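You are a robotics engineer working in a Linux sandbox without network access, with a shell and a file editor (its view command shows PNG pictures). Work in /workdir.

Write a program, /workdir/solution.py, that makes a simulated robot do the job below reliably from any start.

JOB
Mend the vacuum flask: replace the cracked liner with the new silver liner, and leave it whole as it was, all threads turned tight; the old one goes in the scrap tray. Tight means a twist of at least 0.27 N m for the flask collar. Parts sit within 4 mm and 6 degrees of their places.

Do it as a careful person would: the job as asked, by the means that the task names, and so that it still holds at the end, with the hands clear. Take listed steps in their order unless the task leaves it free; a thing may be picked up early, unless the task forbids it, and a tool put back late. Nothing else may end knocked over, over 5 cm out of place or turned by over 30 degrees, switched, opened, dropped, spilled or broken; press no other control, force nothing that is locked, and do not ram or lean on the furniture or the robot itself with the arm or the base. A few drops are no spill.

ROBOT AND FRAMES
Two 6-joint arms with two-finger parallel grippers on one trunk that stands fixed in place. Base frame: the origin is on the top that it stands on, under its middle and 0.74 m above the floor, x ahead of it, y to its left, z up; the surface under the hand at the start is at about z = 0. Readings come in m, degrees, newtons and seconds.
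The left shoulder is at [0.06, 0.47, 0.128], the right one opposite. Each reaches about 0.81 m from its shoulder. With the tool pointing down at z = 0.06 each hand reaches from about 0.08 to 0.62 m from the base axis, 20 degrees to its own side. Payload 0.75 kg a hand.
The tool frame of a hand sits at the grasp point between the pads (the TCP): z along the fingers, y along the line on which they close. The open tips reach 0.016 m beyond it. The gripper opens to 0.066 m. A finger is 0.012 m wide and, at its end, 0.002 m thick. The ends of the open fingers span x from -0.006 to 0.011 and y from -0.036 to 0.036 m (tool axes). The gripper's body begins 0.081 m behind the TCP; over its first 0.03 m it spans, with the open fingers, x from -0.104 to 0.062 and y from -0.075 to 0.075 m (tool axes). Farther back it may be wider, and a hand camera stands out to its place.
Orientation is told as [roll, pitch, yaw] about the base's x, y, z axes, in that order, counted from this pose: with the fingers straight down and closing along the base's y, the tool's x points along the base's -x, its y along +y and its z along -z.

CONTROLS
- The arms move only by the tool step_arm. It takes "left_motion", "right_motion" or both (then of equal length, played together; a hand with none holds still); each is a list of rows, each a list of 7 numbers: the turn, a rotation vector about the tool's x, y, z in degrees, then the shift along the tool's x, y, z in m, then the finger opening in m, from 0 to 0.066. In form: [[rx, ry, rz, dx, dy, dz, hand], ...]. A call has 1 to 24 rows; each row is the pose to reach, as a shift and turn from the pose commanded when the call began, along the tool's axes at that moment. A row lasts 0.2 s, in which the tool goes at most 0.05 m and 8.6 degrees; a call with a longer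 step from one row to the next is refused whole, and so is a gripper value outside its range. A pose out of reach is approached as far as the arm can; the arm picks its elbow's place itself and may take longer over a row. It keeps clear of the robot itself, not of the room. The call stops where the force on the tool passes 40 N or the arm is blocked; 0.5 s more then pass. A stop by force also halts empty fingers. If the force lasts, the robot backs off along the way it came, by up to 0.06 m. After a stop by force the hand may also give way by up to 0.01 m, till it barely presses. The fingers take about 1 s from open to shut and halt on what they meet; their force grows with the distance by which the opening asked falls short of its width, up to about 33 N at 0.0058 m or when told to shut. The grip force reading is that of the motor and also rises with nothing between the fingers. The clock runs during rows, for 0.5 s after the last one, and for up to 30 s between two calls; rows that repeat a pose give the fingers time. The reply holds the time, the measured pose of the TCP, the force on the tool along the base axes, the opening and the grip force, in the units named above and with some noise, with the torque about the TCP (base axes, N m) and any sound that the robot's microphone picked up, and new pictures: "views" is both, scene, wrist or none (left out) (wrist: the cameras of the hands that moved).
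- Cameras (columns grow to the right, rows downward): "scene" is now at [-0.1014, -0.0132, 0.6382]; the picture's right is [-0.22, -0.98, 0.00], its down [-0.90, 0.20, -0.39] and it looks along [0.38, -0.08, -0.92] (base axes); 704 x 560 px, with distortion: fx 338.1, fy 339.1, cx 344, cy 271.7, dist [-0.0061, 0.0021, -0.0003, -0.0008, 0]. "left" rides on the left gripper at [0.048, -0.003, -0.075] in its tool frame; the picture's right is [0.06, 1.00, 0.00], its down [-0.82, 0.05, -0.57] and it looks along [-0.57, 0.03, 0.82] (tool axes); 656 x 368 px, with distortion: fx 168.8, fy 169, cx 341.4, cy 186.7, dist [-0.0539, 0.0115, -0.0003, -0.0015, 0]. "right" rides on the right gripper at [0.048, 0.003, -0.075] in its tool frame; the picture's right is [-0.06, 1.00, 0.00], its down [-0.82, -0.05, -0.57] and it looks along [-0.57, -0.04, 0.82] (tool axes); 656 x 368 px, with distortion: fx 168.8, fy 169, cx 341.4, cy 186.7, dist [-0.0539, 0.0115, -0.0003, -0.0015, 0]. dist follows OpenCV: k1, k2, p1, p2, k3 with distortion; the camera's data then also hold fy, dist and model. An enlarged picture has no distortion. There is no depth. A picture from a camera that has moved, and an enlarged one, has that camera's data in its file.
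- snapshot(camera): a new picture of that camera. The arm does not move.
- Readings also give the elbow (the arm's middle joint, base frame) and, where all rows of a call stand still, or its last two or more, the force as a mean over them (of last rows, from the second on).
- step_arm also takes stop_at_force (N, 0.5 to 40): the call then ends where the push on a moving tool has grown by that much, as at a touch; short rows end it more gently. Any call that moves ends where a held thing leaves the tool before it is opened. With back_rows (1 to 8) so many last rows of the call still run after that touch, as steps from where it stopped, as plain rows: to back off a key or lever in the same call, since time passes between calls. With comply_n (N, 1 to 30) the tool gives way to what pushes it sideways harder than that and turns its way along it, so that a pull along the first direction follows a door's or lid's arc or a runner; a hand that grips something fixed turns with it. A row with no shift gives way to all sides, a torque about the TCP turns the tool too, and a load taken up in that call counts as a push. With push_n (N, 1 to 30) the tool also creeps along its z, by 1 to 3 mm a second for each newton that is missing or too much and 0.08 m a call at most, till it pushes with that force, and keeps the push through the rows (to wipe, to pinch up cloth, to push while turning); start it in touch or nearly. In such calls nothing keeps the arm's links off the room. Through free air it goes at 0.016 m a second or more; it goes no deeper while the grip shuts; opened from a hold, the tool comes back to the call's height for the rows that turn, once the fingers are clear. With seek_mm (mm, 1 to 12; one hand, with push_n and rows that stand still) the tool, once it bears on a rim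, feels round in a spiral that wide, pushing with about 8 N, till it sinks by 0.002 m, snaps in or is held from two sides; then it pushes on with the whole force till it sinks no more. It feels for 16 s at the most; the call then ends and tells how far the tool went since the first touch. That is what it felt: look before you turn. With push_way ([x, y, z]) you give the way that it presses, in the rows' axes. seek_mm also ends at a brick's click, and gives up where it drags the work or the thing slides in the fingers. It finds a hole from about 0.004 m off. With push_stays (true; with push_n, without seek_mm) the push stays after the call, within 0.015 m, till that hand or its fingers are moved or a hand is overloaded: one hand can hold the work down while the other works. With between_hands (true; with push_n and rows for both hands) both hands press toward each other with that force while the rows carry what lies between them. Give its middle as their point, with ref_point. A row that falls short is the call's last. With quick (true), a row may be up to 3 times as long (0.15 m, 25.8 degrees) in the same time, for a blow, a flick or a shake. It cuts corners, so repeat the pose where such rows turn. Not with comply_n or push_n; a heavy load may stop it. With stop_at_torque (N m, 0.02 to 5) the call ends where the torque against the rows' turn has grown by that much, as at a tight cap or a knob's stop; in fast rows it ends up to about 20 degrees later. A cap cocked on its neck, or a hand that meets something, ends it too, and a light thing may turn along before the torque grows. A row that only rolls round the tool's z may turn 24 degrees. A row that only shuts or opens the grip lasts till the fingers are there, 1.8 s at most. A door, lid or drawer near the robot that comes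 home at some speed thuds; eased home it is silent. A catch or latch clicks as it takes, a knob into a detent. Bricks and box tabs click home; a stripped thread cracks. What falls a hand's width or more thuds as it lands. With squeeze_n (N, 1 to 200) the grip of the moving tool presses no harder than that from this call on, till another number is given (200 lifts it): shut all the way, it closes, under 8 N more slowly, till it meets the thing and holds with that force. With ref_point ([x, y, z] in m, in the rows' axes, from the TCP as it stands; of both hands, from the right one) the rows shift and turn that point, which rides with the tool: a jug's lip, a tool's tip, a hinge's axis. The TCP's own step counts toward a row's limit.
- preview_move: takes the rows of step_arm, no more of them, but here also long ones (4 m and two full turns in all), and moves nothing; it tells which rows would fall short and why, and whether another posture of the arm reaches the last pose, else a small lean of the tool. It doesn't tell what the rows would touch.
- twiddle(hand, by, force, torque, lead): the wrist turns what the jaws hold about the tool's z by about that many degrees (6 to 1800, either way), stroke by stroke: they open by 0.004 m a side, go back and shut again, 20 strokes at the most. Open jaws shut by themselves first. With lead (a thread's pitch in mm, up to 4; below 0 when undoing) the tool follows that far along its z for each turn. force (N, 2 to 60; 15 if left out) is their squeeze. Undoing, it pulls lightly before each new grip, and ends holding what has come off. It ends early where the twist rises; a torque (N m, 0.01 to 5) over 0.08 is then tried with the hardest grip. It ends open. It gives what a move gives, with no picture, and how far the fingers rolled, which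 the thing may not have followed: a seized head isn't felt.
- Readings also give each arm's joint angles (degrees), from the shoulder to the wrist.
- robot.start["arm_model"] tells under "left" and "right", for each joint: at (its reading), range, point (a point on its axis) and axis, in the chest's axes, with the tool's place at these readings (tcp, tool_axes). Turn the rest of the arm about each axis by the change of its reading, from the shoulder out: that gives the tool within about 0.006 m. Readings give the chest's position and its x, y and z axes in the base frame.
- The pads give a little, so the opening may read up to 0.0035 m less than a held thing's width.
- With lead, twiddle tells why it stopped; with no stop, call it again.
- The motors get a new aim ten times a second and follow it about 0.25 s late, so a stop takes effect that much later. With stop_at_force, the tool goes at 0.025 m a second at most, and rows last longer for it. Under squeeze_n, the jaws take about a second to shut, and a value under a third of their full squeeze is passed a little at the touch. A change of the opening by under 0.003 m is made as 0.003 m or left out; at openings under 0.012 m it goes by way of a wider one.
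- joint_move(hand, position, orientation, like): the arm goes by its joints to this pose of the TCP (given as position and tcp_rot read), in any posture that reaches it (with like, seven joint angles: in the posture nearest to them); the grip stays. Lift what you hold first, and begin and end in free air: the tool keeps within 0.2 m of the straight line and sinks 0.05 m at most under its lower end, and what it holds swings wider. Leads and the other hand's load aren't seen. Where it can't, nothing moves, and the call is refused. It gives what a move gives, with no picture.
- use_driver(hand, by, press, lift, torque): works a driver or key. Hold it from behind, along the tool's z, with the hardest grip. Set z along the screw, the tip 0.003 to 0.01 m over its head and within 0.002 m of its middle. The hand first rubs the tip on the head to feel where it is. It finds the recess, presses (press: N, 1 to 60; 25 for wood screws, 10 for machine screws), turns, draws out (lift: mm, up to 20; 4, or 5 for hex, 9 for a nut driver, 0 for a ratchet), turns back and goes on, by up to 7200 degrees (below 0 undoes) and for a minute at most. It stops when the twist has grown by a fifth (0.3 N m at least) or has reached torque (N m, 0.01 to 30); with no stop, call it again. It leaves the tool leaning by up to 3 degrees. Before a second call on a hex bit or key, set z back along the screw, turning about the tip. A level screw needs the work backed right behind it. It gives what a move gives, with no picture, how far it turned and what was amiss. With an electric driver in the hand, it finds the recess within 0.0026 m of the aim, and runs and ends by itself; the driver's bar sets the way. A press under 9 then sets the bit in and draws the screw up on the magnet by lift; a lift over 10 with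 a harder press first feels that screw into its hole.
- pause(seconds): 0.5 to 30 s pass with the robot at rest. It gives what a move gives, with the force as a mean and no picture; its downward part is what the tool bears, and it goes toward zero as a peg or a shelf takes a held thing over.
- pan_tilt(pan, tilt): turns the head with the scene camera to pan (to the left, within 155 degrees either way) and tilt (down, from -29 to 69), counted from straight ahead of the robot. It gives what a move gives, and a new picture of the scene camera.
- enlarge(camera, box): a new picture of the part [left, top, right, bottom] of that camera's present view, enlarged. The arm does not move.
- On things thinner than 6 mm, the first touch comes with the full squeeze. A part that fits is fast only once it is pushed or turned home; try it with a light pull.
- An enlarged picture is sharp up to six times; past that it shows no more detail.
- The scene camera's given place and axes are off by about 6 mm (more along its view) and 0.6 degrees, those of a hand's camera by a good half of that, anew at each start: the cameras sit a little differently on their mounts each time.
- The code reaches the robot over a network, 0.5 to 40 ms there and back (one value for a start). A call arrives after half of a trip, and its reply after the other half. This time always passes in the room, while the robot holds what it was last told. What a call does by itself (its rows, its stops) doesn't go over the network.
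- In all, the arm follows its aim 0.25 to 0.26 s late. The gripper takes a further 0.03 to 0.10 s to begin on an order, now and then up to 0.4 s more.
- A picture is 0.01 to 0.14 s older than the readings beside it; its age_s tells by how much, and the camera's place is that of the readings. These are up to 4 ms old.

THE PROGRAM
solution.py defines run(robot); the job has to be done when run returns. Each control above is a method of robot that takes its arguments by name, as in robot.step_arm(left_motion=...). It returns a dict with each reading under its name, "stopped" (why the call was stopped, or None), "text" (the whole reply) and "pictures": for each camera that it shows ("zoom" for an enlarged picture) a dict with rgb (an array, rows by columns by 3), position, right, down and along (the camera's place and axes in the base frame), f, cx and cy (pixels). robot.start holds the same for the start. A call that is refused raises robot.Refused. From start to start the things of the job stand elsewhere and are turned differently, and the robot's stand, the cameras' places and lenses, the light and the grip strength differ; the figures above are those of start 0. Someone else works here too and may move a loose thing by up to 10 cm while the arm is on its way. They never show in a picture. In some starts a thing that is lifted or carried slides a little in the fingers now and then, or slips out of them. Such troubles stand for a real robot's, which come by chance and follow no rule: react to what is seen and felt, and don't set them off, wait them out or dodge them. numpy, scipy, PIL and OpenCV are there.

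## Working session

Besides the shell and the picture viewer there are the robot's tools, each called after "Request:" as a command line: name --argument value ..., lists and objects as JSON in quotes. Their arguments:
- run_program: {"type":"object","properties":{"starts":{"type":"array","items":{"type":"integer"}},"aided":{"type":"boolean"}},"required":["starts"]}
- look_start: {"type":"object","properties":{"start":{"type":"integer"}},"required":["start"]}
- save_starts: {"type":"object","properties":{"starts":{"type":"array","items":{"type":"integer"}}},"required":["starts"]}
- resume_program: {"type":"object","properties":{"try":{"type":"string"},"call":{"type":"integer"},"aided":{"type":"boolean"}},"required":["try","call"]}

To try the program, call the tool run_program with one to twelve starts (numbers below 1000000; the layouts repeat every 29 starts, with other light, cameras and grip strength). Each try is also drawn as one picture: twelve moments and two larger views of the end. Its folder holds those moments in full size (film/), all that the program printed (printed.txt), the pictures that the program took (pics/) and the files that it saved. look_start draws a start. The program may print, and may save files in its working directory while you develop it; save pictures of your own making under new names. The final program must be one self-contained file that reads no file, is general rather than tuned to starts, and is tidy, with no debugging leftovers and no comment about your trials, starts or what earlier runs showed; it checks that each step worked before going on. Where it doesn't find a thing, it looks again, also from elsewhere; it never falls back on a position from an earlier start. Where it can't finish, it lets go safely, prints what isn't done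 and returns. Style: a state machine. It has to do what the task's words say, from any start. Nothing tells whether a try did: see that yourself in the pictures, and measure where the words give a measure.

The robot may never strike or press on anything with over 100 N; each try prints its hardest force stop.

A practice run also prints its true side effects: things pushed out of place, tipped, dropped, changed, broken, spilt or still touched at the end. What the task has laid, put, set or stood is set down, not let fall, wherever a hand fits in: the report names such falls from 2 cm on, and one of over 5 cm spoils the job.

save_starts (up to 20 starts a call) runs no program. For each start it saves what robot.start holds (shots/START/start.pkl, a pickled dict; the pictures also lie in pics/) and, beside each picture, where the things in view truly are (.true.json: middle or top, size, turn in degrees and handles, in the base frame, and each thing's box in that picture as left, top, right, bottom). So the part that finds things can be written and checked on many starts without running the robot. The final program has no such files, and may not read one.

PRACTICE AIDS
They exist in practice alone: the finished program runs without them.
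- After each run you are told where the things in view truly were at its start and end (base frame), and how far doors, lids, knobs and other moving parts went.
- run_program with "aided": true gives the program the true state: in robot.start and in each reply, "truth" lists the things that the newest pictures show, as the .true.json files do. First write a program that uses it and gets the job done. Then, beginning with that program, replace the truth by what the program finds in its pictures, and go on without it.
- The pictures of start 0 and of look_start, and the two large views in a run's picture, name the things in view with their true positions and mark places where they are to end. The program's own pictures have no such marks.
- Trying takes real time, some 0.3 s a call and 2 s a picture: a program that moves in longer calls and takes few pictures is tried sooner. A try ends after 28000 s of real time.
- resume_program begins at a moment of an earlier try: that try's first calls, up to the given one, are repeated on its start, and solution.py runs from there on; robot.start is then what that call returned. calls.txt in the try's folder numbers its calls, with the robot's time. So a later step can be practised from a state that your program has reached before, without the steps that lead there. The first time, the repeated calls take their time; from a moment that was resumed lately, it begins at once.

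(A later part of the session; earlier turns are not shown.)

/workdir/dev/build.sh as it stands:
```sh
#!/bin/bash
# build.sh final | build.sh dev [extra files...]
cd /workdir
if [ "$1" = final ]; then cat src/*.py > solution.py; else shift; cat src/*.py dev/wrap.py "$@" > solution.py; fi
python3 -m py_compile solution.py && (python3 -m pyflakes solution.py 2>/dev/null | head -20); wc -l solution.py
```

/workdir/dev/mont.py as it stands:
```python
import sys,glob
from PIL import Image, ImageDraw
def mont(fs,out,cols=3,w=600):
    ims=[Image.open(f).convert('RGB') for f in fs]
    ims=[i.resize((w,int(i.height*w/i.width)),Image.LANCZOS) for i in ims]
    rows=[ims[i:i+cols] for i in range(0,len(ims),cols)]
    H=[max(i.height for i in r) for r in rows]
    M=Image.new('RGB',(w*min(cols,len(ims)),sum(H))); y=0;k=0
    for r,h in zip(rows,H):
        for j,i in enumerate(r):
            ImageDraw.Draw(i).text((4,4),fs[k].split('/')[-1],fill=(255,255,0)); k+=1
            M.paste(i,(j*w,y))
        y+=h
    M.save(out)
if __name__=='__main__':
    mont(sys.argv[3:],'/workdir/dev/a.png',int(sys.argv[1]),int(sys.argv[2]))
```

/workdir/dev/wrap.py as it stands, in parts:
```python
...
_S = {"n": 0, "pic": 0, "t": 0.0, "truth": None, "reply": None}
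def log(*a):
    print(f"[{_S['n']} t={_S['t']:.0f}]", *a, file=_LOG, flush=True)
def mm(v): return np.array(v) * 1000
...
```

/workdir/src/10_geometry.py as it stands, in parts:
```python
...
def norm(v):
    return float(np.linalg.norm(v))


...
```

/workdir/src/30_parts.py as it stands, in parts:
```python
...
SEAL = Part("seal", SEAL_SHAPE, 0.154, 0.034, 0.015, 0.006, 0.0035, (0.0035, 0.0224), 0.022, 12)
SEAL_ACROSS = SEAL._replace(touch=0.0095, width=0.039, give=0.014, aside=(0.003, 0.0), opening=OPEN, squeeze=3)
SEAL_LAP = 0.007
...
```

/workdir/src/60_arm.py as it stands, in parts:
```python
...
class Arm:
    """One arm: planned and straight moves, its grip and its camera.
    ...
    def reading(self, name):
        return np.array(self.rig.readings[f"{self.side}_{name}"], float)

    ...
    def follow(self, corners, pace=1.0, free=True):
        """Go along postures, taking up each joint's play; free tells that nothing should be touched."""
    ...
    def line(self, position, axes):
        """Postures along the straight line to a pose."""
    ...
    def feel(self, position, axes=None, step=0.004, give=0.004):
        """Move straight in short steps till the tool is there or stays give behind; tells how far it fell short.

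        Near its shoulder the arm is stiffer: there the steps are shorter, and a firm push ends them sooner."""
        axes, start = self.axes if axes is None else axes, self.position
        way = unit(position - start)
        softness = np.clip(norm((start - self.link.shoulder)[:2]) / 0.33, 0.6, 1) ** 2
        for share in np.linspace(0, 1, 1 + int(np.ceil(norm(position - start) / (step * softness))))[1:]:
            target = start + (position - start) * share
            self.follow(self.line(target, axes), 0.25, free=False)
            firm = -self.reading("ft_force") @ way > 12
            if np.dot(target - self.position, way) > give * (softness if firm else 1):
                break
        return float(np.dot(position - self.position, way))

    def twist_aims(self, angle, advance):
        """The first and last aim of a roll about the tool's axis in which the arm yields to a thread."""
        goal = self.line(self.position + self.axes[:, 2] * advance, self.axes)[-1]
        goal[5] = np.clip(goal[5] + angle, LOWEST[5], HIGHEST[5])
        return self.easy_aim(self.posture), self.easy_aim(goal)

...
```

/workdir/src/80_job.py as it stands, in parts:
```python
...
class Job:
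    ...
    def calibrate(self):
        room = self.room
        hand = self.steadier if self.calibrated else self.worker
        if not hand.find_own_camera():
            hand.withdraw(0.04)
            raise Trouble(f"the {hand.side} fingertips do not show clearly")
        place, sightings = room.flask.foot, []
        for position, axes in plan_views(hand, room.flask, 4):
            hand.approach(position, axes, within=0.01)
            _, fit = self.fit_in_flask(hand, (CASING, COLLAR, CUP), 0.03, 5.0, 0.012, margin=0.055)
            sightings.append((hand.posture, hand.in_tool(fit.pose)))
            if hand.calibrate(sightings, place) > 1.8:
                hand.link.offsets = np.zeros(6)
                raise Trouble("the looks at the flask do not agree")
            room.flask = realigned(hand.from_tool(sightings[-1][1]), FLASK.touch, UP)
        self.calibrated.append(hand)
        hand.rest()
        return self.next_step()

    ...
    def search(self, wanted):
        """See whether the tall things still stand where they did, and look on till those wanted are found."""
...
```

```bash
cd /workdir; python3 - <<'EOF'
p='src/60_arm.py'; s=open(p).read()
a=s.index("        softness = np.clip(norm((start - self.link.shoulder)[:2])"); b=s.index("        return float(np.dot(position - self.position, way))")
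s=s[:a]+'''        softness = np.clip(norm((start - self.link.shoulder)[:2]) / 0.33, 0.6, 1) ** 2
        targets = list(np.linspace(start, position, 1 + int(np.ceil(norm(position - start) / (step * softness))))[1:])
        lead = 0.0
        while targets:
            self.follow(self.line(targets[0] + way * lead, axes), 0.25, free=False)
            lag, push = np.dot(targets[0] - self.position, way), -self.reading("ft_force") @ way
            if lag <= give * (softness if push > 12 else 1):
                targets.pop(0)
            elif push < 7 and not lead:
                # With so little push it is only the joints' play that holds the tool back.
                lead = min(lag - 0.001, 0.006)
            else:
                break
'''+s[b:]
open(p,'w').write(s)
EOF
cat > dev/seal.py <<'EOF'
import sys,re,glob
for f in sorted(glob.glob(f'/workdir/runs/{sys.argv[1]}_start*/log.txt')):
    L=open(f).read().split('\n'); 
    for i,l in enumerate(L):
        if "== TAKE_OFF inside=['cracked liner', 'seal']" in l:
            j=i+1; out=[]; z0=None
            while j<len(L) and '== ' not in L[j] and 'lower' not in L[j]:
                m=re.search(r'([LR]) (\d+)r p=\[(.*?)\].*F=\[(.*?)\].*gap=([\d.]+)/(\d+) (.*)',L[j])
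                if m:
                    z=float(m[3].split()[2]); g=float(m[5])
                    if "'squeeze_n': 3" in m[7]: z0=z; side=m[1]
                    if z0 is not None and m[1]==side and len(out)<16: out.append(f"{z-z0:.0f}:{g:.0f}"+('*' if 'stopped' in m[7] or 'left' in m[7] else ''))
                j+=1
            print(f.split('/')[-2], z0, ' '.join(out))
EOF
python3 dev/seal.py 051; python3 dev/seal.py 050
```

```text
051_start12 171.0 0:51 3:51 7:51 12:51 16:51 19:51 24:51 28:51 31:48 37:42 39:42 44:42 47:42 47:32 47:30 98:30
051_start14 167.7 0:51 3:51 7:51 11:51 15:51 18:51 22:51 26:51 30:48 33:48 39:41 42:41 45:41 46:31 48:30 76:30
051_start15 170.9 0:50 4:50 8:50 12:50 17:50 20:50 23:50 28:50 30:47 36:42 38:42 42:42 46:42 47:30 47:29 103:29
051_start16 170.9 0:51 1:51 5:51 8:51 13:51 17:51 20:51 24:51 28:51 31:48 37:44 39:43 43:43 43:32 43:29 97:29
051_start17 172.1 0:51 5:51 8:51 12:51 16:51 20:51 22:51 27:51 33:48 37:41 40:41 42:41 47:41 47:34 47:31 102:30
051_start18 166.5 0:52 6:51 9:51 10:51 16:51 20:51 22:51 28:51 33:49 35:48 41:40 43:40 45:40 46:32 46:29 -128:29
051_start19 171.0 0:50 4:50 8:50 11:50 15:50 19:50 23:50 27:50 32:50 34:50 38:48 43:28* 53:3 54:0 54:0
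051_start19 169.4 0:50 4:50 7:50 12:50 15:50 20:50 23:50 28:50 30:47 36:40 39:40 42:40 46:40 47:30 47:29 99:29
051_start8 170.4 0:51 3:51 7:51 12:51 15:51 20:51 23:51 27:51 30:48 35:46 40:46 43:46 45:46 46:32 46:30 103:30
051_start9 169.5 0:50 4:50 7:50 11:50 15:50 19:50 20:50 26:50 30:47 32:47 36:41 42:41 46:41 48:31 48:29 72:29
050_start11 172.6 0:51 2:51 8:51 10:51 14:51 18:51 23:51 25:51 30:49 32:49 36:45 40:41 44:41 46:32 -130:30 -145:30
050_start2 165.9 0:52 4:50*
050_start3 169.4 0:51 2:51 7:51 11:51 14:51 18:51 22:51 25:51 30:48 32:48 39:39 41:39 43:39 44:31 102:30 -131:30
050_start4 171.1 0:51 4:51 8:51 11:51 16:51 18:51 24:51 26:51 31:49 36:40 39:40 42:40 45:40 46:34 100:29 -129:29
050_start5 170.7 0:51 5:51 9:51 13:51 16:51 20:51 23:51 27:51 31:48 36:44 38:39 42:39 47:39 47:30 75:29 -129:29
050_start7 169.0 0:51 7:51 9:51 10:51 18:51 21:51 23:51 27:51 32:48 36:45 39:45 42:45 48:45 49:31 76:30 -128:30
050_start8 169.5 0:51 3:51 6:51 10:51 14:51 18:51 21:51 25:51 32:49 36:43 37:41 41:41 45:41 47:31 69:30 -130:30
050_start9 170.4 0:50 4:50 6:50 11:50 15:50 18:50 22:50 25:50 32:47 34:47 38:39 42:39 46:39 47:31 72:29 -128:29
```

```bash
cd /workdir; sed -i 's/touch=0.0095, width=0.039/touch=0.0085, width=0.039/' src/30_parts.py; sed -n 1,62p runs/051_start16/log.txt | cut -c1-190; grep -h "> calibrate" runs/05*_start*/log.txt | awk '{print $5}' | sort -n | tail -20 | tr '\n' ' '
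```

```text
[0 t=0] == START inside=['cracked liner', 'seal', 'collar', 'cork', 'cup']
[1 t=1]   L 1r p=[397.4 469.9 293.2] q=[  0.1  -2.6  80.6  -0.3 102.6  -0.3] F=[1.3, 0.9, 2.9] Mz=-0.02 gap=66.1/0 {'hand': 'left', 'position': [0.3972, 0.4694, 0.2933], 'orientation': [0.1,
[2 t=2]   R 1r p=[ 330.8 -430.4  298.3] q=[  8.4 -14.6  92.1  -0.1 102.9   8.3] F=[0.1, 0.3, 2.1] Mz=0.02 gap=66.1/0 {'hand': 'right', 'position': [0.3308, -0.4303, 0.2984], 'orientation': [
[2 t=2] == SURVEY inside=['cracked liner', 'seal', 'collar', 'cork', 'cup']
[3 t=4]   L 7r p=[281.3 421.  339.6] q=[ 12.5 -21.   89.5  -0.1 111.7  12.5] F=[6.1, -1.4, 5.1] Mz=0.0 gap=66.1/0   
[4 t=5]   R 5r p=[ 280.  -419.6  338.4] q=[ 13.  -21.2  89.9  -0.1 111.6  12.9] F=[1.0, -1.1, -3.0] Mz=0.01 gap=66.1/0   
[6 t=6]   fit#1 cream+red+orange+cream+cork+red top=[ 92.5 -97.9 218.7] d=[-1.5  0.1  1.7] ax=[ 0.3 -0.3] sup=0.80 sc=0.73
[6 t=6]   handle 256 q=0.73
[6 t=6]  > find_flask True [ 92.7 -97.7   0. ] 256.0
[7 t=6]   fit#2 None top=[564.1 185.4 170. ] d=[-1.9 -0.6 -6. ] ax=[-0.5  0.2] sup=0.21 sc=0.21
[8 t=6]   fit#3 None top=[ 250.3 -390.   177.2] d=[12.3 -4.   1.2] ax=[-0.4 -0.8] sup=0.25 sc=0.22
[9 t=6]   fit#4 None top=[ 132.1 -226.6  170.6] d=[ 2.1 -0.6 -5.4] ax=[0.3 0. ] sup=0.17 sc=0.17
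[10 t=6]   fit#5 None top=[ 331.5 -508.6   31.2] d=[ 6.5  0.6 -0.8] ax=[ 31.7 -47.7] sup=0.82 sc=0.77
[10 t=6]  > find_part new liner True [ 233.9 -362.    32. ]
[10 t=6] == CALIBRATE inside=['cracked liner', 'seal', 'collar', 'cork', 'cup']
[12 t=33]   R 15r p=[ 94.5 -99.1 308.9] q=[ 84.7   4.8  68.4   0.  106.5  -5.1] F=[-0.4, -7.5, -5.6] Mz=-0.02 gap=66.1/0   
[13 t=33]   fit#6 cream+red+cream+red top=[ 97.9 -98.  211.5] d=[ 5.2 -0.4 -5.5] ax=[-0.9  0.2] sup=0.77 sc=0.68
[13 t=33]  > calibrate 0.28 [ 0.  -0.3 -0.7  1.   0.9  0.1]
[14 t=38]   R 17r p=[ 161.8 -138.8  194.3] q=[  44.7    3.6  111.    55.2   89.5 -118.1] F=[-0.2, 1.3, 2.7] Mz=0.11 gap=66.1/0   
[15 t=38]   fit#7 cream+red+cream+red top=[ 88.7 -96.1 220.7] d=[-4.   4.   3.7] ax=[-0.3  1.2] sup=0.83 sc=0.63
[15 t=38]  > calibrate 1.55 [ 0.1  0.9 -1.9  0.8  0.7 -0.8]
[16 t=43]   R 11r p=[ 108.6 -180.2  192.2] q=[ 53.3 -34.8 146.9  67.4  46.8 -91.7] F=[0.4, -0.6, 3.9] Mz=0.22 gap=66.1/0   
[17 t=43]   fit#8 cream+red+cream+red top=[ 95.  -88.  225.3] d=[1.7 4.2 7. ] ax=[0.2 0.5] sup=0.82 sc=0.64
[17 t=43]  > calibrate 2.38 [-0.1 -0.6  0.2  1.1 -0.2 -1.2]
[17 t=43] !! TROUBLE the looks at the flask do not agree
[17 t=43] == RECOVER inside=['cracked liner', 'seal', 'collar', 'cork', 'cup']
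[18 t=46]   L 4r p=[277.6 420.7 340.1] q=[ 12.8 -21.6  89.9   0.  111.9  12.6] F=[2.1, -0.5, 0.4] Mz=0.02 gap=66.1/0   
[19 t=47]   L 4r p=[277.6 420.7 340.1] q=[ 12.8 -21.6  89.9   0.  111.9  12.6] F=[1.3, 0.2, 1.4] Mz=-0.01 gap=66.1/0   
[20 t=48]   L 1r p=[277.5 420.7 340.2] q=[ 12.8 -21.6  89.9   0.  111.9  12.6] F=[1.2, -0.2, 0.8] Mz=-0.01 gap=66.1/0 {'squeeze_n': 200}  
[21 t=50]   L 7r p=[275.4 420.9 385.9] q=[ 12.8 -18.2  77.4   0.  120.6  12.8] F=[-5.6, 1.0, -8.4] Mz=0.0 gap=66.1/0   
[22 t=51]   L 1r p=[275.5 420.9 386. ] q=[ 12.8 -18.2  77.3   0.  120.7  12.8] F=[-5.1, 1.5, -7.4] Mz=0.05 gap=66.1/0 {'squeeze_n': 200}  
[23 t=52]   R 4r p=[ 109.  -180.7  190.1] q=[ 53.2 -34.7 147.2  67.4  46.6 -91.5] F=[-1.0, 0.5, 0.3] Mz=0.04 gap=66.1/0   
[24 t=53]   R 4r p=[ 109.  -180.7  190.1] q=[ 53.2 -34.7 147.2  67.4  46.6 -91.5] F=[-0.8, 0.1, -0.5] Mz=0.02 gap=66.1/0   
[25 t=54]   R 1r p=[ 109.1 -180.7  190.1] q=[ 53.2 -34.7 147.2  67.4  46.6 -91.5] F=[-0.2, 0.1, 0.3] Mz=0.02 gap=66.1/0 {'squeeze_n': 200}  
[26 t=56]   R 7r p=[ 119.9 -217.6  211.4] q=[ 40.1 -41.5 146.3  62.   61.1 -89. ] F=[0.1, 3.2, -5.4] Mz=-0.18 gap=66.1/0   
[27 t=57]   R 1r p=[ 120.  -217.6  211.7] q=[ 40.  -41.5 146.3  62.   61.1 -89. ] F=[0.7, 2.9, -3.7] Mz=-0.18 gap=66.1/0 {'squeeze_n': 200}  
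[27 t=57] == SURVEY inside=['cracked liner', 'seal', 'collar', 'cork', 'cup']
[28 t=58]   L 5r p=[278.8 420.5 340.3] q=[ 12.9 -21.3  89.6  -0.2 112.   12.8] F=[5.7, -1.6, 6.5] Mz=-0.07 gap=66.1/0   
[29 t=63]   R 18r p=[ 280.6 -419.2  340.1] q=[ 12.7 -21.3  89.6   0.4 111.4  12.7] F=[-4.1, -0.5, -6.6] Mz=0.03 gap=66.1/0   
[31 t=64]   fit#9 cream+red+orange+cream+cork+red top=[ 92.4 -97.8 218.9] d=[-0.9 -5.6  0.5] ax=[ 0.3 -0.2] sup=0.81 sc=0.73
[31 t=64]   handle 256 q=0.72
[31 t=64]  > find_flask True [ 93.3 -92.2   1.4] 256.0
[32 t=64]   fit#10 None top=[ 331.5 -508.7   31.1] d=[ 0.1 -0.2 -0.9] ax=[ 31.7 -47.7] sup=0.83 sc=0.77
[32 t=64]  > find_part new liner True [ 233.9 -362.    32. ]
[32 t=64] == CALIBRATE inside=['cracked liner', 'seal', 'collar', 'cork', 'cup']
[34 t=71]   R 15r p=[ 94.7 -91.5 306.5] q=[ 84.9   6.6  66.5  -0.3 107.1  -5. ] F=[-0.7, -8.0, -4.1] Mz=-0.09 gap=66.1/0   
[35 t=71]   fit#11 cream+red+cream+red top=[ 97.4 -99.8 214.3] d=[ 4.1 -7.6 -4. ] ax=[-1.   0.1] sup=0.85 sc=0.77
[35 t=71]  > calibrate 0.44 [-0.   0.1 -0.9  1.   0.8  0. ]
[36 t=76]   R 18r p=[ 160.  -134.   196.6] q=[  45.3    4.   110.3   55.7   89.4 -117.7] F=[0.1, 0.8, 3.2] Mz=0.1 gap=66.1/0   
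[37 t=76]   fit#12 cream+red+cream+red top=[ 93.1 -96.5 220. ] d=[0.4 3.2 1.7] ax=[-0.5  1.2] sup=0.83 sc=0.64
[37 t=76]  > calibrate 1.33 [ 0.1  0.4 -1.2  0.9  0.8 -1.1]
[38 t=81]   R 15r p=[ 113.2 -172.3  196.7] q=[ 54.  -33.3 145.1  67.1  45.9 -90.3] F=[1.6, 0.4, 4.5] Mz=0.21 gap=66.1/0   
[39 t=81]   fit#13 cream+red+cream+red top=[ 92.7 -94.2 222.7] d=[-0.6  2.6  3.7] ax=[0.1 0.5] sup=0.82 sc=0.66
[39 t=81]  > calibrate 1.58 [-0.1 -0.5  0.   1.1  0.1 -1.3]
[40 t=85]   R 11r p=[  79.4 -147.2  243.8] q=[ 94.2 -30.  123.8 -16.4  49.5  26.1] F=[2.1, -5.4, -3.1] Mz=-0.06 gap=66.1/0   
[41 t=85]   fit#14 cream+red+cream+red top=[ 93.2 -99.7 218.7] d=[ 0.  -1.7 -0.2] ax=[ 0.6 -0.4] sup=0.67 sc=0.70
[41 t=85]  > calibrate 1.53 [-0.  -0.3 -0.1  1.1  0.2 -1.6]
[42 t=91]   R 15r p=[ 282.9 -422.3  338. ] q=[ 13.  -20.8  89.7  -1.1 111.5  14.6] F=[-4.9, -0.3, -6.9] Mz=-0.01 gap=66.1/0   
[42 t=91] == CALIBRATE inside=['cracked liner', 'seal', 'collar', 'cork', 'cup']
[44 t=95]   L 19r p=[ 90.9 -69.1 279.5] q=[86.2 27.4 43.   1.3 90.2 -3.2] F=[0.0, 12.3, -7.6] Mz=0.02 gap=66.1/0   
[45 t=95]   fit#15 cream+red+cream+red top=[  99.6 -100.2  212.9] d=[ 6.6 -1.1 -5.6] ax=[-1.3 -0.8] sup=0.81 sc=0.69
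[45 t=95]  > calibrate 0.22 [-0.1 -0.4 -0.3 -1.1 -0.  -0.8]
1.31 1.33 1.35 1.35 1.37 1.40 1.41 1.44 1.45 1.45 1.47 1.50 1.53 1.55 1.58 1.58 1.66 1.72 1.75 2.38 
```

```bash
cd /workdir; sed -i 's/hand.calibrate(sightings, place) > 1.8/hand.calibrate(sightings, place) > 3.0/' src/80_job.py; grep -n "> lower" runs/051_start17/log.txt | cut -c1-120; n=$(grep -n "> lower short 16" runs/051_start17/log.txt | head -1 | cut -d: -f1); sed -n "$((n-48)),$((n+52))p" runs/051_start17/log.txt | cut -c1-150
```

```text
71:[49 t=106]  > lower short -0.6 target [  80. -140.    0.]
138:[102 t=192]  > lower short -0.3 target [ -40. -220.    0.]
182:[137 t=250]  > lower short -1.4 target [ 300. -340.    0.]
280:[222 t=408]  > lower short -2.3 target [ 340. -440.    0.]
331:[264 t=474]  > lower short -1.8 target [ 460. -420.    0.]
418:[342 t=592]  > lower short 0.4 target [146.2 257.8   4. ]
519:[427 t=718]  > lower short -0.1 target [  86.4 -141.1   12.2]
576:[475 t=796]  > lower short -0.1 target [  86.6 -143.1  180.9]
641:[526 t=874]  > lower short -1.2 target [  87.2 -141.   130.9]
825:[691 t=1097]  > lower short 16.8 target [  82.1 -131.8  170.4]
838:[700 t=1110]  > lower short 16.4 target [  82.1 -131.8  170.4]
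861:[719 t=1137]  > lower short 1.0 target [  82.1 -131.8  170.4]
913:[763 t=1206]  > lower short 1.9 target [  81.1 -132.7  168.3]
979:[819 t=1293]  > lower short -0.7 target [131.5 -31.4   0. ]
[651 t=1034]   R 4r p=[  78.3 -133.   221.2] q=[85.4 -5.1 97.3  2.4 86.4 52. ] F=[-1.4, -7.9, -5.5] Mz=-0.03 gap=65.9/0   
[651 t=1034]  > feel short -1.5 off [-0.1 -0.6  1.5]
[651 t=1034] == SURVEY inside=['new liner', 'seal', 'collar']
[652 t=1038]   R 14r p=[ 284.1 -411.1  343.1] q=[ 12.8 -20.4  88.4   2.5 111.4  10.5] F=[0.1, 0.8, -5.2] Mz=-0.02 gap=65.9/0   
[654 t=1039]   fit#82 tarnish top=[146.1 257.2 166.2] d=[ -2.9   0.3 -14.2] ax=[0.3 0. ] sup=0.83 sc=0.75
[654 t=1039]  > find_part cracked liner True [149.  256.8   4.4]
[654 t=1039] == PUT_ON inside=['new liner', 'seal', 'collar']
[655 t=1044]   R 13r p=[  81.6 -136.5  244.3] q=[84.9 -5.3 93.1  2.4 91.5  7.7] F=[1.3, -1.5, 2.6] Mz=0.04 gap=65.9/0   
[656 t=1045]   L 1r p=[131.8 -75.   90.4] q=[ 68.6  28.   91.1  60.6  49.1 -93.4] F=[1.5, -3.0, 0.0] Mz=-0.06 gap=30.1/0 {'squeeze_n': 200}  
[657 t=1046]   L 1r p=[131.8 -75.   90.4] q=[ 68.6  28.   91.1  60.6  49.1 -93.7] F=[2.4, -2.7, 0.9] Mz=-0.11 gap=10.0/33 {'squeeze_n': 200}  
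[658 t=1046]   fit#83 cream+red+cream top=[  82.1 -131.8  188.4] d=[-6.   6.9 -1.5] ax=[0.2 0.1] sup=0.76 sc=0.69
[659 t=1051]   R 16r p=[ 304.2 -332.8   85.2] q=[ 27.8  -8.2 127.9   2.5  59.4  25.9] F=[0.5, 1.3, 4.6] Mz=0.02 gap=65.9/0   
[660 t=1051]   fit#84 cork top=[ 300.8 -340.1   33.7] d=[ 0.4  0.2 -0.9] ax=[ 0.4 -0.1] sup=0.97 sc=0.94
[661 t=1053]   R 5r p=[ 302.2 -332.6   61.3] q=[ 28.1  -5.7 130.6   2.6  54.2  25.6] F=[1.8, 0.2, 4.0] Mz=0.01 gap=65.9/0   
[662 t=1054]   R 4r p=[ 301.7 -333.7   59.1] q=[ 28.   -5.7 131.1   2.4  53.7  25.8] F=[1.6, 1.2, 4.0] Mz=0.01 gap=65.9/0   
[663 t=1056]   R 4r p=[ 301.4 -334.2   58.7] q=[ 28.   -5.5 130.9   2.4  54.   25.8] F=[-6.7, -3.8, -1.0] Mz=-0.05 gap=65.9/0   
[664 t=1057]   R 4r p=[ 304.1 -333.    60.4] q=[ 27.9  -5.5 130.7   2.5  53.7  25.7] F=[0.8, 1.8, -3.1] Mz=0.03 gap=65.9/0   
[665 t=1058]   R 4r p=[ 299.2 -335.9   56.9] q=[ 27.7  -5.5 131.5   2.7  53.8  25.7] F=[2.1, 1.0, 1.6] Mz=-0.01 gap=65.9/0   
[666 t=1060]   R 4r p=[ 301.5 -333.3   58.9] q=[ 27.9  -5.4 130.8   2.7  54.1  25.6] F=[-5.9, -3.7, -1.4] Mz=-0.04 gap=65.9/0   
[667 t=1061]   R 4r p=[ 304.2 -334.    59.6] q=[ 27.7  -5.4 130.6   2.4  53.8  25.4] F=[-0.2, 0.4, -3.4] Mz=0.0 gap=65.9/0   
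[668 t=1063]   R 4r p=[ 303.2 -332.5   60.7] q=[ 28.   -5.6 130.7   2.5  53.8  25.7] F=[7.1, 2.8, -3.1] Mz=-0.03 gap=65.9/0   
[669 t=1064]   R 4r p=[ 300.9 -334.3   58.7] q=[ 27.9  -5.6 131.1   2.5  54.   25.7] F=[0.6, 0.8, 3.3] Mz=0.0 gap=65.9/0   
[670 t=1065]   R 4r p=[ 302.7 -335.1   57.9] q=[ 27.6  -5.2 130.8   2.6  54.1  25.6] F=[-6.5, -2.5, -0.9] Mz=0.02 gap=65.9/0   
[671 t=1065]   fit#85 cork top=[ 300.7 -340.    34.2] d=[0.  0.2 0.5] ax=[0.3 0.1] sup=0.97 sc=0.93
[672 t=1067]   R 4r p=[ 304.2 -333.4   61.3] q=[ 27.9  -5.6 130.5   2.3  54.1  25.6] F=[2.0, -0.6, -5.1] Mz=-0.02 gap=65.9/0   
[673 t=1069]   R 4r p=[ 302.5 -333.1   61.7] q=[ 28.1  -5.9 130.7   2.3  54.1  25.6] F=[7.7, 3.1, -0.1] Mz=0.1 gap=65.9/0   
[674 t=1070]   R 4r p=[ 302.7 -332.    59.4] q=[ 28.   -5.7 131.    2.9  53.4  25.3] F=[0.7, 1.0, 4.9] Mz=0.04 gap=65.9/0   
[675 t=1071]   R 4r p=[ 303.6 -333.2   55.3] q=[ 27.9  -5.  131.2   2.5  52.8  25.4] F=[0.6, -0.2, 3.3] Mz=0.0 gap=65.9/0   
[676 t=1073]   R 4r p=[ 302.6 -332.4   50.7] q=[ 28.1  -4.4 131.6   2.5  51.8  25.6] F=[1.5, 0.0, 4.1] Mz=-0.05 gap=65.9/0   
[677 t=1074]   R 4r p=[ 303.4 -332.4   46.8] q=[ 28.1  -3.8 131.8   2.5  51.   25.6] F=[1.1, 0.2, 3.9] Mz=-0.01 gap=65.9/0   
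[678 t=1075]   R 4r p=[ 302.8 -332.7   42.7] q=[ 28.1  -3.2 132.2   2.5  50.2  25.6] F=[1.7, 1.1, 4.1] Mz=-0.04 gap=65.9/0   
[678 t=1075]  > feel short 1.4 off [-0.5  0.8  1.3]
[679 t=1077]   R 1r p=[ 302.7 -333.1   41.8] q=[ 28.1  -3.2 132.4   2.3  49.9  25.8] F=[0.4, -0.9, 3.4] Mz=-0.01 gap=32.9/33 {'squeeze_n': 200}  
[680 t=1079]   R 6r p=[ 301.7 -333.8   56.3] q=[ 28.1  -5.2 131.1   2.4  53.5  25.7] F=[-0.8, -0.4, -6.0] Mz=0.01 gap=32.9/33   
[681 t=1079]   fit#86 cork top=[ 300.  -340.2   49.3] d=[0.  0.8 0.7] ax=[ 1.4 -0.3] sup=0.90 sc=0.92
[681 t=1079]  > check_hold cork touch@[1.4 0.4 7.8] tilt [-1.2 -0.6]
[682 t=1083]   R 15r p=[ 259.9 -250.2  274.5] q=[ 46.2 -11.9  94.2   2.3  96.7  20.2] F=[-4.3, -3.8, -4.8] Mz=-0.03 gap=32.9/33   
[683 t=1086]   R 14r p=[  75.1 -130.8  254.3] q=[86.4 -5.2 91.1  1.8 91.8  8.9] F=[0.5, 8.7, 4.7] Mz=-0.01 gap=32.9/33   
[684 t=1086]   fit#87 cork top=[  81.9 -134.4  246.9] d=[ 0.5 -0.2  0.1] ax=[-0.3  0. ] sup=0.87 sc=0.70
[684 t=1086]  > check_hold cork touch@[ 1.5 -0.1  7.7] tilt [-1.5 -0.2]
[685 t=1089]   R 5r p=[  74.8 -127.1  235.9] q=[86.3 -4.6 93.9  2.1 88.5  8.8] F=[0.5, 1.5, 3.8] Mz=-0.01 gap=32.9/34   
[686 t=1090]   R 4r p=[  74.4 -128.4  236.5] q=[86.3 -4.9 94.1  2.1 88.5  9.1] F=[0.0, 7.2, 1.9] Mz=-0.03 gap=32.9/33   
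[687 t=1091]   R 4r p=[  74.7 -128.3  236.6] q=[86.3 -4.9 94.1  2.1 88.5  9. ] F=[-0.6, -5.9, -3.8] Mz=0.02 gap=32.9/33   
[688 t=1093]   R 4r p=[  75.9 -128.1  236.7] q=[86.1 -4.9 94.   2.1 88.5  8.9] F=[0.0, -6.2, -4.2] Mz=-0.04 gap=32.9/33   
[689 t=1094]   R 4r p=[  76.1 -126.6  233.6] q=[86.1 -4.6 94.4  2.1 87.9  8.5] F=[-0.6, -1.5, 2.4] Mz=-0.01 gap=32.9/33   
[690 t=1095]   R 4r p=[  76.6 -126.9  230.9] q=[86.2 -4.7 95.   1.9 87.2  8.5] F=[0.8, 8.7, 4.5] Mz=0.01 gap=32.9/33   
[691 t=1097]   R 4r p=[  75.6 -127.1  230.8] q=[86.2 -5.1 95.5  2.  86.5  8.5] F=[1.2, 6.9, 8.2] Mz=0.03 gap=32.9/33   
[691 t=1097]  > feel short 18.8 off [ 0.2  0.9 18.8]
[691 t=1097]  > lower short 16.8 target [  82.1 -131.8  170.4]
[692 t=1098]   R 5r p=[  75.7 -126.7  238.7] q=[86.2 -5.2 94.1  2.1 87.9  8.5] F=[-0.4, -1.8, -5.1] Mz=-0.02 gap=32.9/33   
[693 t=1100]   R 4r p=[  75.8 -126.5  245.6] q=[86.2 -5.2 92.8  2.1 89.   8.6] F=[0.1, -3.5, -4.2] Mz=-0.02 gap=32.9/33   
[693 t=1100]  > feel short -1.6 off [0.2 0.7 1.6]
[694 t=1102]   R 10r p=[  74.4 -128.   253.4] q=[86.4 -4.7 90.7  2.1 91.7  9. ] F=[-0.5, 2.0, 4.0] Mz=0.04 gap=32.9/33   
[695 t=1102]   fit#88 cork top=[  80.9 -131.7  245.7] d=[-0.2 -0.1 -0.2] ax=[-0.1  0.2] sup=0.85 sc=0.68
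[695 t=1102]  > check_hold cork touch@[1.7 0.1 7.9] tilt [-1.6 -0. ]
[696 t=1104]   R 4r p=[  75.2 -126.9  236.3] q=[86.  -4.7 94.   2.4 88.3  8.6] F=[0.8, 9.0, 4.3] Mz=-0.01 gap=32.9/33   
[697 t=1106]   R 4r p=[  75.8 -127.3  236.6] q=[86.1 -4.8 94.   2.2 88.3  8.7] F=[1.0, 8.6, 2.9] Mz=0.01 gap=32.9/33   
[698 t=1107]   R 4r p=[  77.3 -127.3  234.4] q=[85.8 -4.9 94.5  2.2 87.8  8.4] F=[0.5, 9.2, 3.2] Mz=0.03 gap=32.9/33   
[699 t=1109]   R 5r p=[  77.5 -126.1  230.8] q=[85.9 -4.9 95.2  2.1 86.7  8.5] F=[0.8, 2.6, 13.9] Mz=0.04 gap=32.9/33   
[700 t=1110]   R 4r p=[  77.2 -125.8  230.6] q=[86.  -5.  95.5  2.  86.3  8.6] F=[1.6, 4.5, 18.8] Mz=0.0 gap=32.9/33   
[700 t=1110]  > feel short 18.5 off [ 1.6  2.  18.4]
[700 t=1110]  > lower short 16.4 target [  82.1 -131.8  170.4]
[701 t=1112]   R 5r p=[  75.5 -124.6  235.6] q=[86.1 -4.7 94.1  2.3 87.5  8.8] F=[0.3, -6.7, -5.3] Mz=0.0 gap=32.9/33   
[702 t=1113]   R 5r p=[  77.7 -126.2  244.6] q=[85.9 -5.2 92.9  2.  88.7  8.6] F=[-1.3, -0.2, -4.8] Mz=0.0 gap=32.9/33   
[702 t=1113]  > feel short -0.4 off [ 0.5 -0.3  0.4]
[703 t=1116]   R 10r p=[  74.  -127.   250.4] q=[86.4 -4.5 91.   2.1 91.2  9.1] F=[0.0, 0.8, 5.2] Mz=0.01 gap=32.9/33   
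[704 t=1116]   fit#89 cork top=[  80.8 -130.5  243. ] d=[0.2 0.3 0.3] ax=[-0.6  0.3] sup=0.82 sc=0.68
[704 t=1116]  > check_hold cork touch@[ 1.4 -0.1  7.5] tilt [-1.5  0.5]
[705 t=1118]   R 4r p=[  76.3 -127.5  237. ] q=[85.7 -5.1 94.3  2.6 88.   8.8] F=[0.0, 8.6, 3.9] Mz=-0.01 gap=32.9/33   
[706 t=1119]   R 4r p=[  75.4 -128.7  238.1] q=[85.6 -5.1 94.1  3.1 88.6  7.7] F=[-0.3, -7.0, -4.9] Mz=-0.01 gap=32.9/33   
[707 t=1121]   R 4r p=[  75.8 -129.   236.7] q=[85.8 -5.  94.2  2.6 88.5  8.7] F=[0.7, 2.6, 4.0] Mz=0.03 gap=32.9/33   
[708 t=1122]   R 4r p=[  77.4 -127.1  236.5] q=[85.6 -4.8 94.   2.6 88.2  8.6] F=[-1.6, -5.0, -2.8] Mz=0.02 gap=32.9/34   
[709 t=1123]   R 4r p=[  75.4 -129.7  237.9] q=[85.9 -5.2 94.2  2.6 88.5  8.7] F=[0.5, 8.8, 2.2] Mz=-0.02 gap=32.9/33   
[710 t=1125]   R 4r p=[  75.5 -129.1  238.3] q=[85.9 -5.3 94.3  2.6 88.2  8.6] F=[-1.2, -6.8, -3.2] Mz=0.03 gap=32.9/33   
[711 t=1126]   R 4r p=[  75.4 -127.2  237.3] q=[85.6 -4.8 93.9  3.  88.3  8.4] F=[-1.9, -5.4, -3.0] Mz=-0.02 gap=32.9/33   
[712 t=1127]   R 4r p=[  75.5 -128.2  236.9] q=[85.8 -4.8 94.   2.7 88.6  8.6] F=[0.6, 9.1, 2.4] Mz=-0.04 gap=32.9/33   
[713 t=1129]   R 4r p=[  75.5 -130.2  233.7] q=[85.8 -5.2 95.   2.7 87.9  8.6] F=[-0.2, 7.3, 3.8] Mz=0.01 gap=32.9/33   
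[714 t=1130]   R 5r p=[  75.4 -129.9  229.2] q=[85.8 -5.  95.7  2.7 87.3  8.6] F=[0.1, 0.5, 4.2] Mz=0.0 gap=32.9/33   
[715 t=1132]   R 4r p=[  75.7 -129.4  225.1] q=[85.8 -4.9 96.3  2.7 86.6  8.5] F=[0.4, 2.0, 4.2] Mz=0.02 gap=32.9/33   
[716 t=1133]   R 4r p=[  75.6 -129.6  223.1] q=[85.8 -4.9 96.8  2.7 86.1  8.5] F=[0.3, 8.9, 3.5] Mz=-0.01 gap=32.9/33   
[717 t=1134]   R 4r p=[  75.4 -129.7  220. ] q=[85.8 -5.  97.4  2.7 85.5  8.5] F=[0.7, 9.4, 3.8] Mz=0.04 gap=32.9/33   
[718 t=1136]   R 5r p=[  75.2 -129.7  214.9] q=[85.8 -5.  98.4  2.8 84.4  8.5] F=[-0.6, 0.8, 9.0] Mz=0.0 gap=32.9/33   
[719 t=1137]   R 4r p=[  75.1 -129.   214.9] q=[85.9 -5.  98.4  2.8 84.2  8.6] F=[0.8, 2.9, 17.2] Mz=0.0 gap=32.9/32   
[719 t=1137]  > feel short 3.0 off [-0.4 -1.1  3. ]
[719 t=1137]  > lower short 1.0 target [  82.1 -131.8  170.4]
[720 t=1138]   R 4r p=[  75.  -129.   215.1] q=[85.9 -5.  98.4  2.7 84.2  8.6] F=[-0.6, -1.8, -1.0] Mz=-0.02 gap=32.9/33   
[721 t=1140]   R 1r p=[  74.9 -129.   215.2] q=[85.9 -5.  98.4  2.7 84.2  8.6] F=[0.4, -0.4, -0.3] Mz=0.01 gap=65.9/0 {'squeeze_n': 200}  
[722 t=1141]   R 5r p=[  75.  -129.3  223.8] q=[85.9 -5.1 96.9  2.7 85.8  8.6] F=[-1.4, -0.9, -5.4] Mz=-0.02 gap=65.9/0   
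[723 t=1142]   R 4r p=[  74.9 -129.1  230.2] q=[85.9 -5.2 95.7  2.8 87.1  8.6] F=[-1.2, -0.5, -5.2] Mz=0.0 gap=65.9/0   
[724 t=1144]   R 4r p=[  75.2 -129.6  239.1] q=[85.9 -5.2 94.   2.8 88.7  8.7] F=[0.1, -0.4, -6.2] Mz=0.0 gap=65.9/0   
[724 t=1144]  > feel short -0.4 off [0.3 0.2 0.4]
[724 t=1144] == SURVEY inside=['new liner', 'seal', 'collar', 'cork']
[725 t=1148]   R 15r p=[ 283.2 -410.2  341.1] q=[ 13.1 -20.5  88.8   2.3 111.3  10.7] F=[4.7, 1.9, 3.3] Mz=-0.02 gap=65.9/0   
[727 t=1149]   fit#90 tarnish top=[146.1 257.2 166.2] d=[ -2.9   0.3 -14.3] ax=[0.3 0. ] sup=0.81 sc=0.75
[727 t=1149]  > find_part cracked liner True [149.  256.8   4.4]
[727 t=1149] == PUT_ON inside=['new liner', 'seal', 'collar', 'cork']
[728 t=1155]   R 15r p=[  77.6 -132.9  253.7] q=[85.5 -4.3 90.2  2.5 93.7 -6.7] F=[0.0, -1.0, 2.3] Mz=0.0 gap=65.9/0   
[729 t=1156]   R 4r p=[  75.7 -125.2  256.7] q=[85.9 -3.3 88.5  2.5 93.6 -6.3] F=[0.3, -8.4, -4.1] Mz=0.02 gap=65.9/0   
[730 t=1157]   L 1r p=[131.  -75.1  90.4] q=[ 68.8  28.   91.2  60.5  48.9 -93.3] F=[0.1, -1.2, -0.6] Mz=0.0 gap=29.9/0 {'squeeze_n': 200}  
[731 t=1158]   L 1r p=[130.7 -75.3  90.8] q=[ 68.8  28.   91.2  60.7  49.  -93.7] F=[0.1, -2.9, -0.4] Mz=0.11 gap=9.9/34 {'squeeze_n': 200}  
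[732 t=1158]   fit#91 cream+red+cream+cork top=[  81.1 -132.7  206.3] d=[-1.  -0.9 -0.1] ax=[-0.2 -0.2] sup=0.76 sc=0.72
```

```bash
cd /workdir; cat >> dev/wrap.py <<'EOF'
_slide = Arm.slide
def _sl(self, position, axes=None, within=0.002, pace=0.5):
    n = _S["n"]
    _slide(self, position, axes, within, pace)
    if within < 0.0015: log(f" > slide n={_S['n'] - n} within={within*1000:.1f} off {mm(self.position - position)} sag {self.sag[:3].round(2).tolist()} play {self.play.round(2).tolist()}")
Arm.slide = _sl
EOF
grep -n "fit#\(59\|60\|61\|62\|73\|74\|75\|106\|107\|108\|109\) \|find_part cracked" runs/051_start12/log.txt | cut -c1-150; python3 dev/mont.py 3 420 runs/051_start12/fit059.jpg runs/051_start12/fit060.jpg runs/051_start12/fit061.jpg runs/051_start12/fit074.jpg runs/051_start12/fit107.jpg runs/051_start12/fit108.jpg
```

```text
410:[331 t=568]  > find_part cracked liner True [ 156.8 -199.1    5.1]
488:[396 t=667]   fit#59 tarnish top=[-131.   214.   191.7] d=[-1.  -8.  15.7] ax=[ 0.2 -0.4] sup=0.30 sc=0.32
489:[397 t=667]   fit#60 tarnish top=[ 56.2 199.5 169.3] d=[-1.8  1.5 -6.7] ax=[-0.3  0. ] sup=0.15 sc=0.16
490:[398 t=667]   fit#61 tarnish top=[267.3 151.1 171.9] d=[ 5.3 -2.9 -4.1] ax=[ 0.1 -0.7] sup=0.15 sc=0.15
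491:[398 t=667]  > find_part cracked liner False [ 156.8 -199.1    5.1]
497:[403 t=682]   fit#62 cream+red top=[197.4 121.7 135.7] d=[3.4 0.1 3.3] ax=[ 0.2 -0.1] sup=0.70 sc=0.70
550:[445 t=754]   fit#73 tarnish top=[-131.   214.2  191.2] d=[-1.  -7.8 15.2] ax=[ 0.2 -0.6] sup=0.30 sc=0.33
551:[446 t=754]   fit#74 tarnish top=[ 56.1 196.9 173.2] d=[-1.9 -1.1 -2.8] ax=[ 0.4 -0.4] sup=0.15 sc=0.16
552:[447 t=754]   fit#75 tarnish top=[265.5 149.8 176.9] d=[-0.5 -4.2  0.9] ax=[ 0.1 -1.3] sup=0.19 sc=0.15
553:[447 t=754]  > find_part cracked liner False [ 156.8 -199.1    5.1]
744:[617 t=983]  > find_part cracked liner False [ 156.8 -199.1    5.1]
797:[662 t=1050]  > find_part cracked liner False [ 156.8 -199.1    5.1]
871:[727 t=1144]   fit#106 tarnish top=[ 148.1 -204.   180.1] d=[-8.7 -4.8 -1. ] ax=[0.  0.4] sup=0.30 sc=0.27
872:[728 t=1144]   fit#107 tarnish top=[ 57.6 199.6 168.1] d=[-0.4  1.6 -7.9] ax=[ 0.1 -0. ] sup=0.15 sc=0.16
873:[729 t=1144]   fit#108 tarnish top=[-167.1 -217.1  183.2] d=[2.9 4.9 7.2] ax=[ 1.1 -0.4] sup=0.13 sc=0.14
874:[730 t=1144]   fit#109 tarnish top=[126.6  44.9 180.5] d=[12.6 -1.1  4.5] ax=[ 0.7 -0.5] sup=0.19 sc=0.07
875:[730 t=1144]  > find_part cracked liner False [ 156.8 -199.1    5.1]
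923:[768 t=1211]  > find_part cracked liner True [ 156.8 -199.1    5.1]
929:[771 t=1215]  > find_part cracked liner True [ 156.8 -199.1    5.1]
```

View /workdir/dev/a.png

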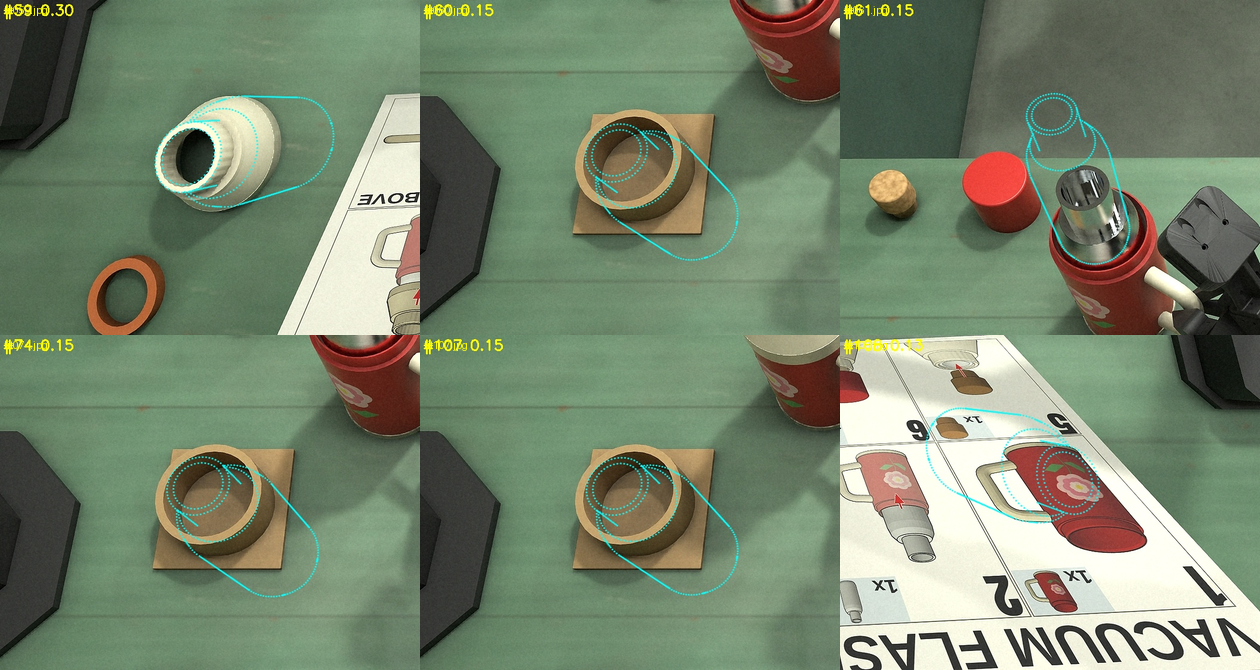

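```bash
cd /workdir; dev/build.sh dev; python3 -c "import ast;ast.parse(open('solution.py').read())"
```

```text
2376 solution.py
```

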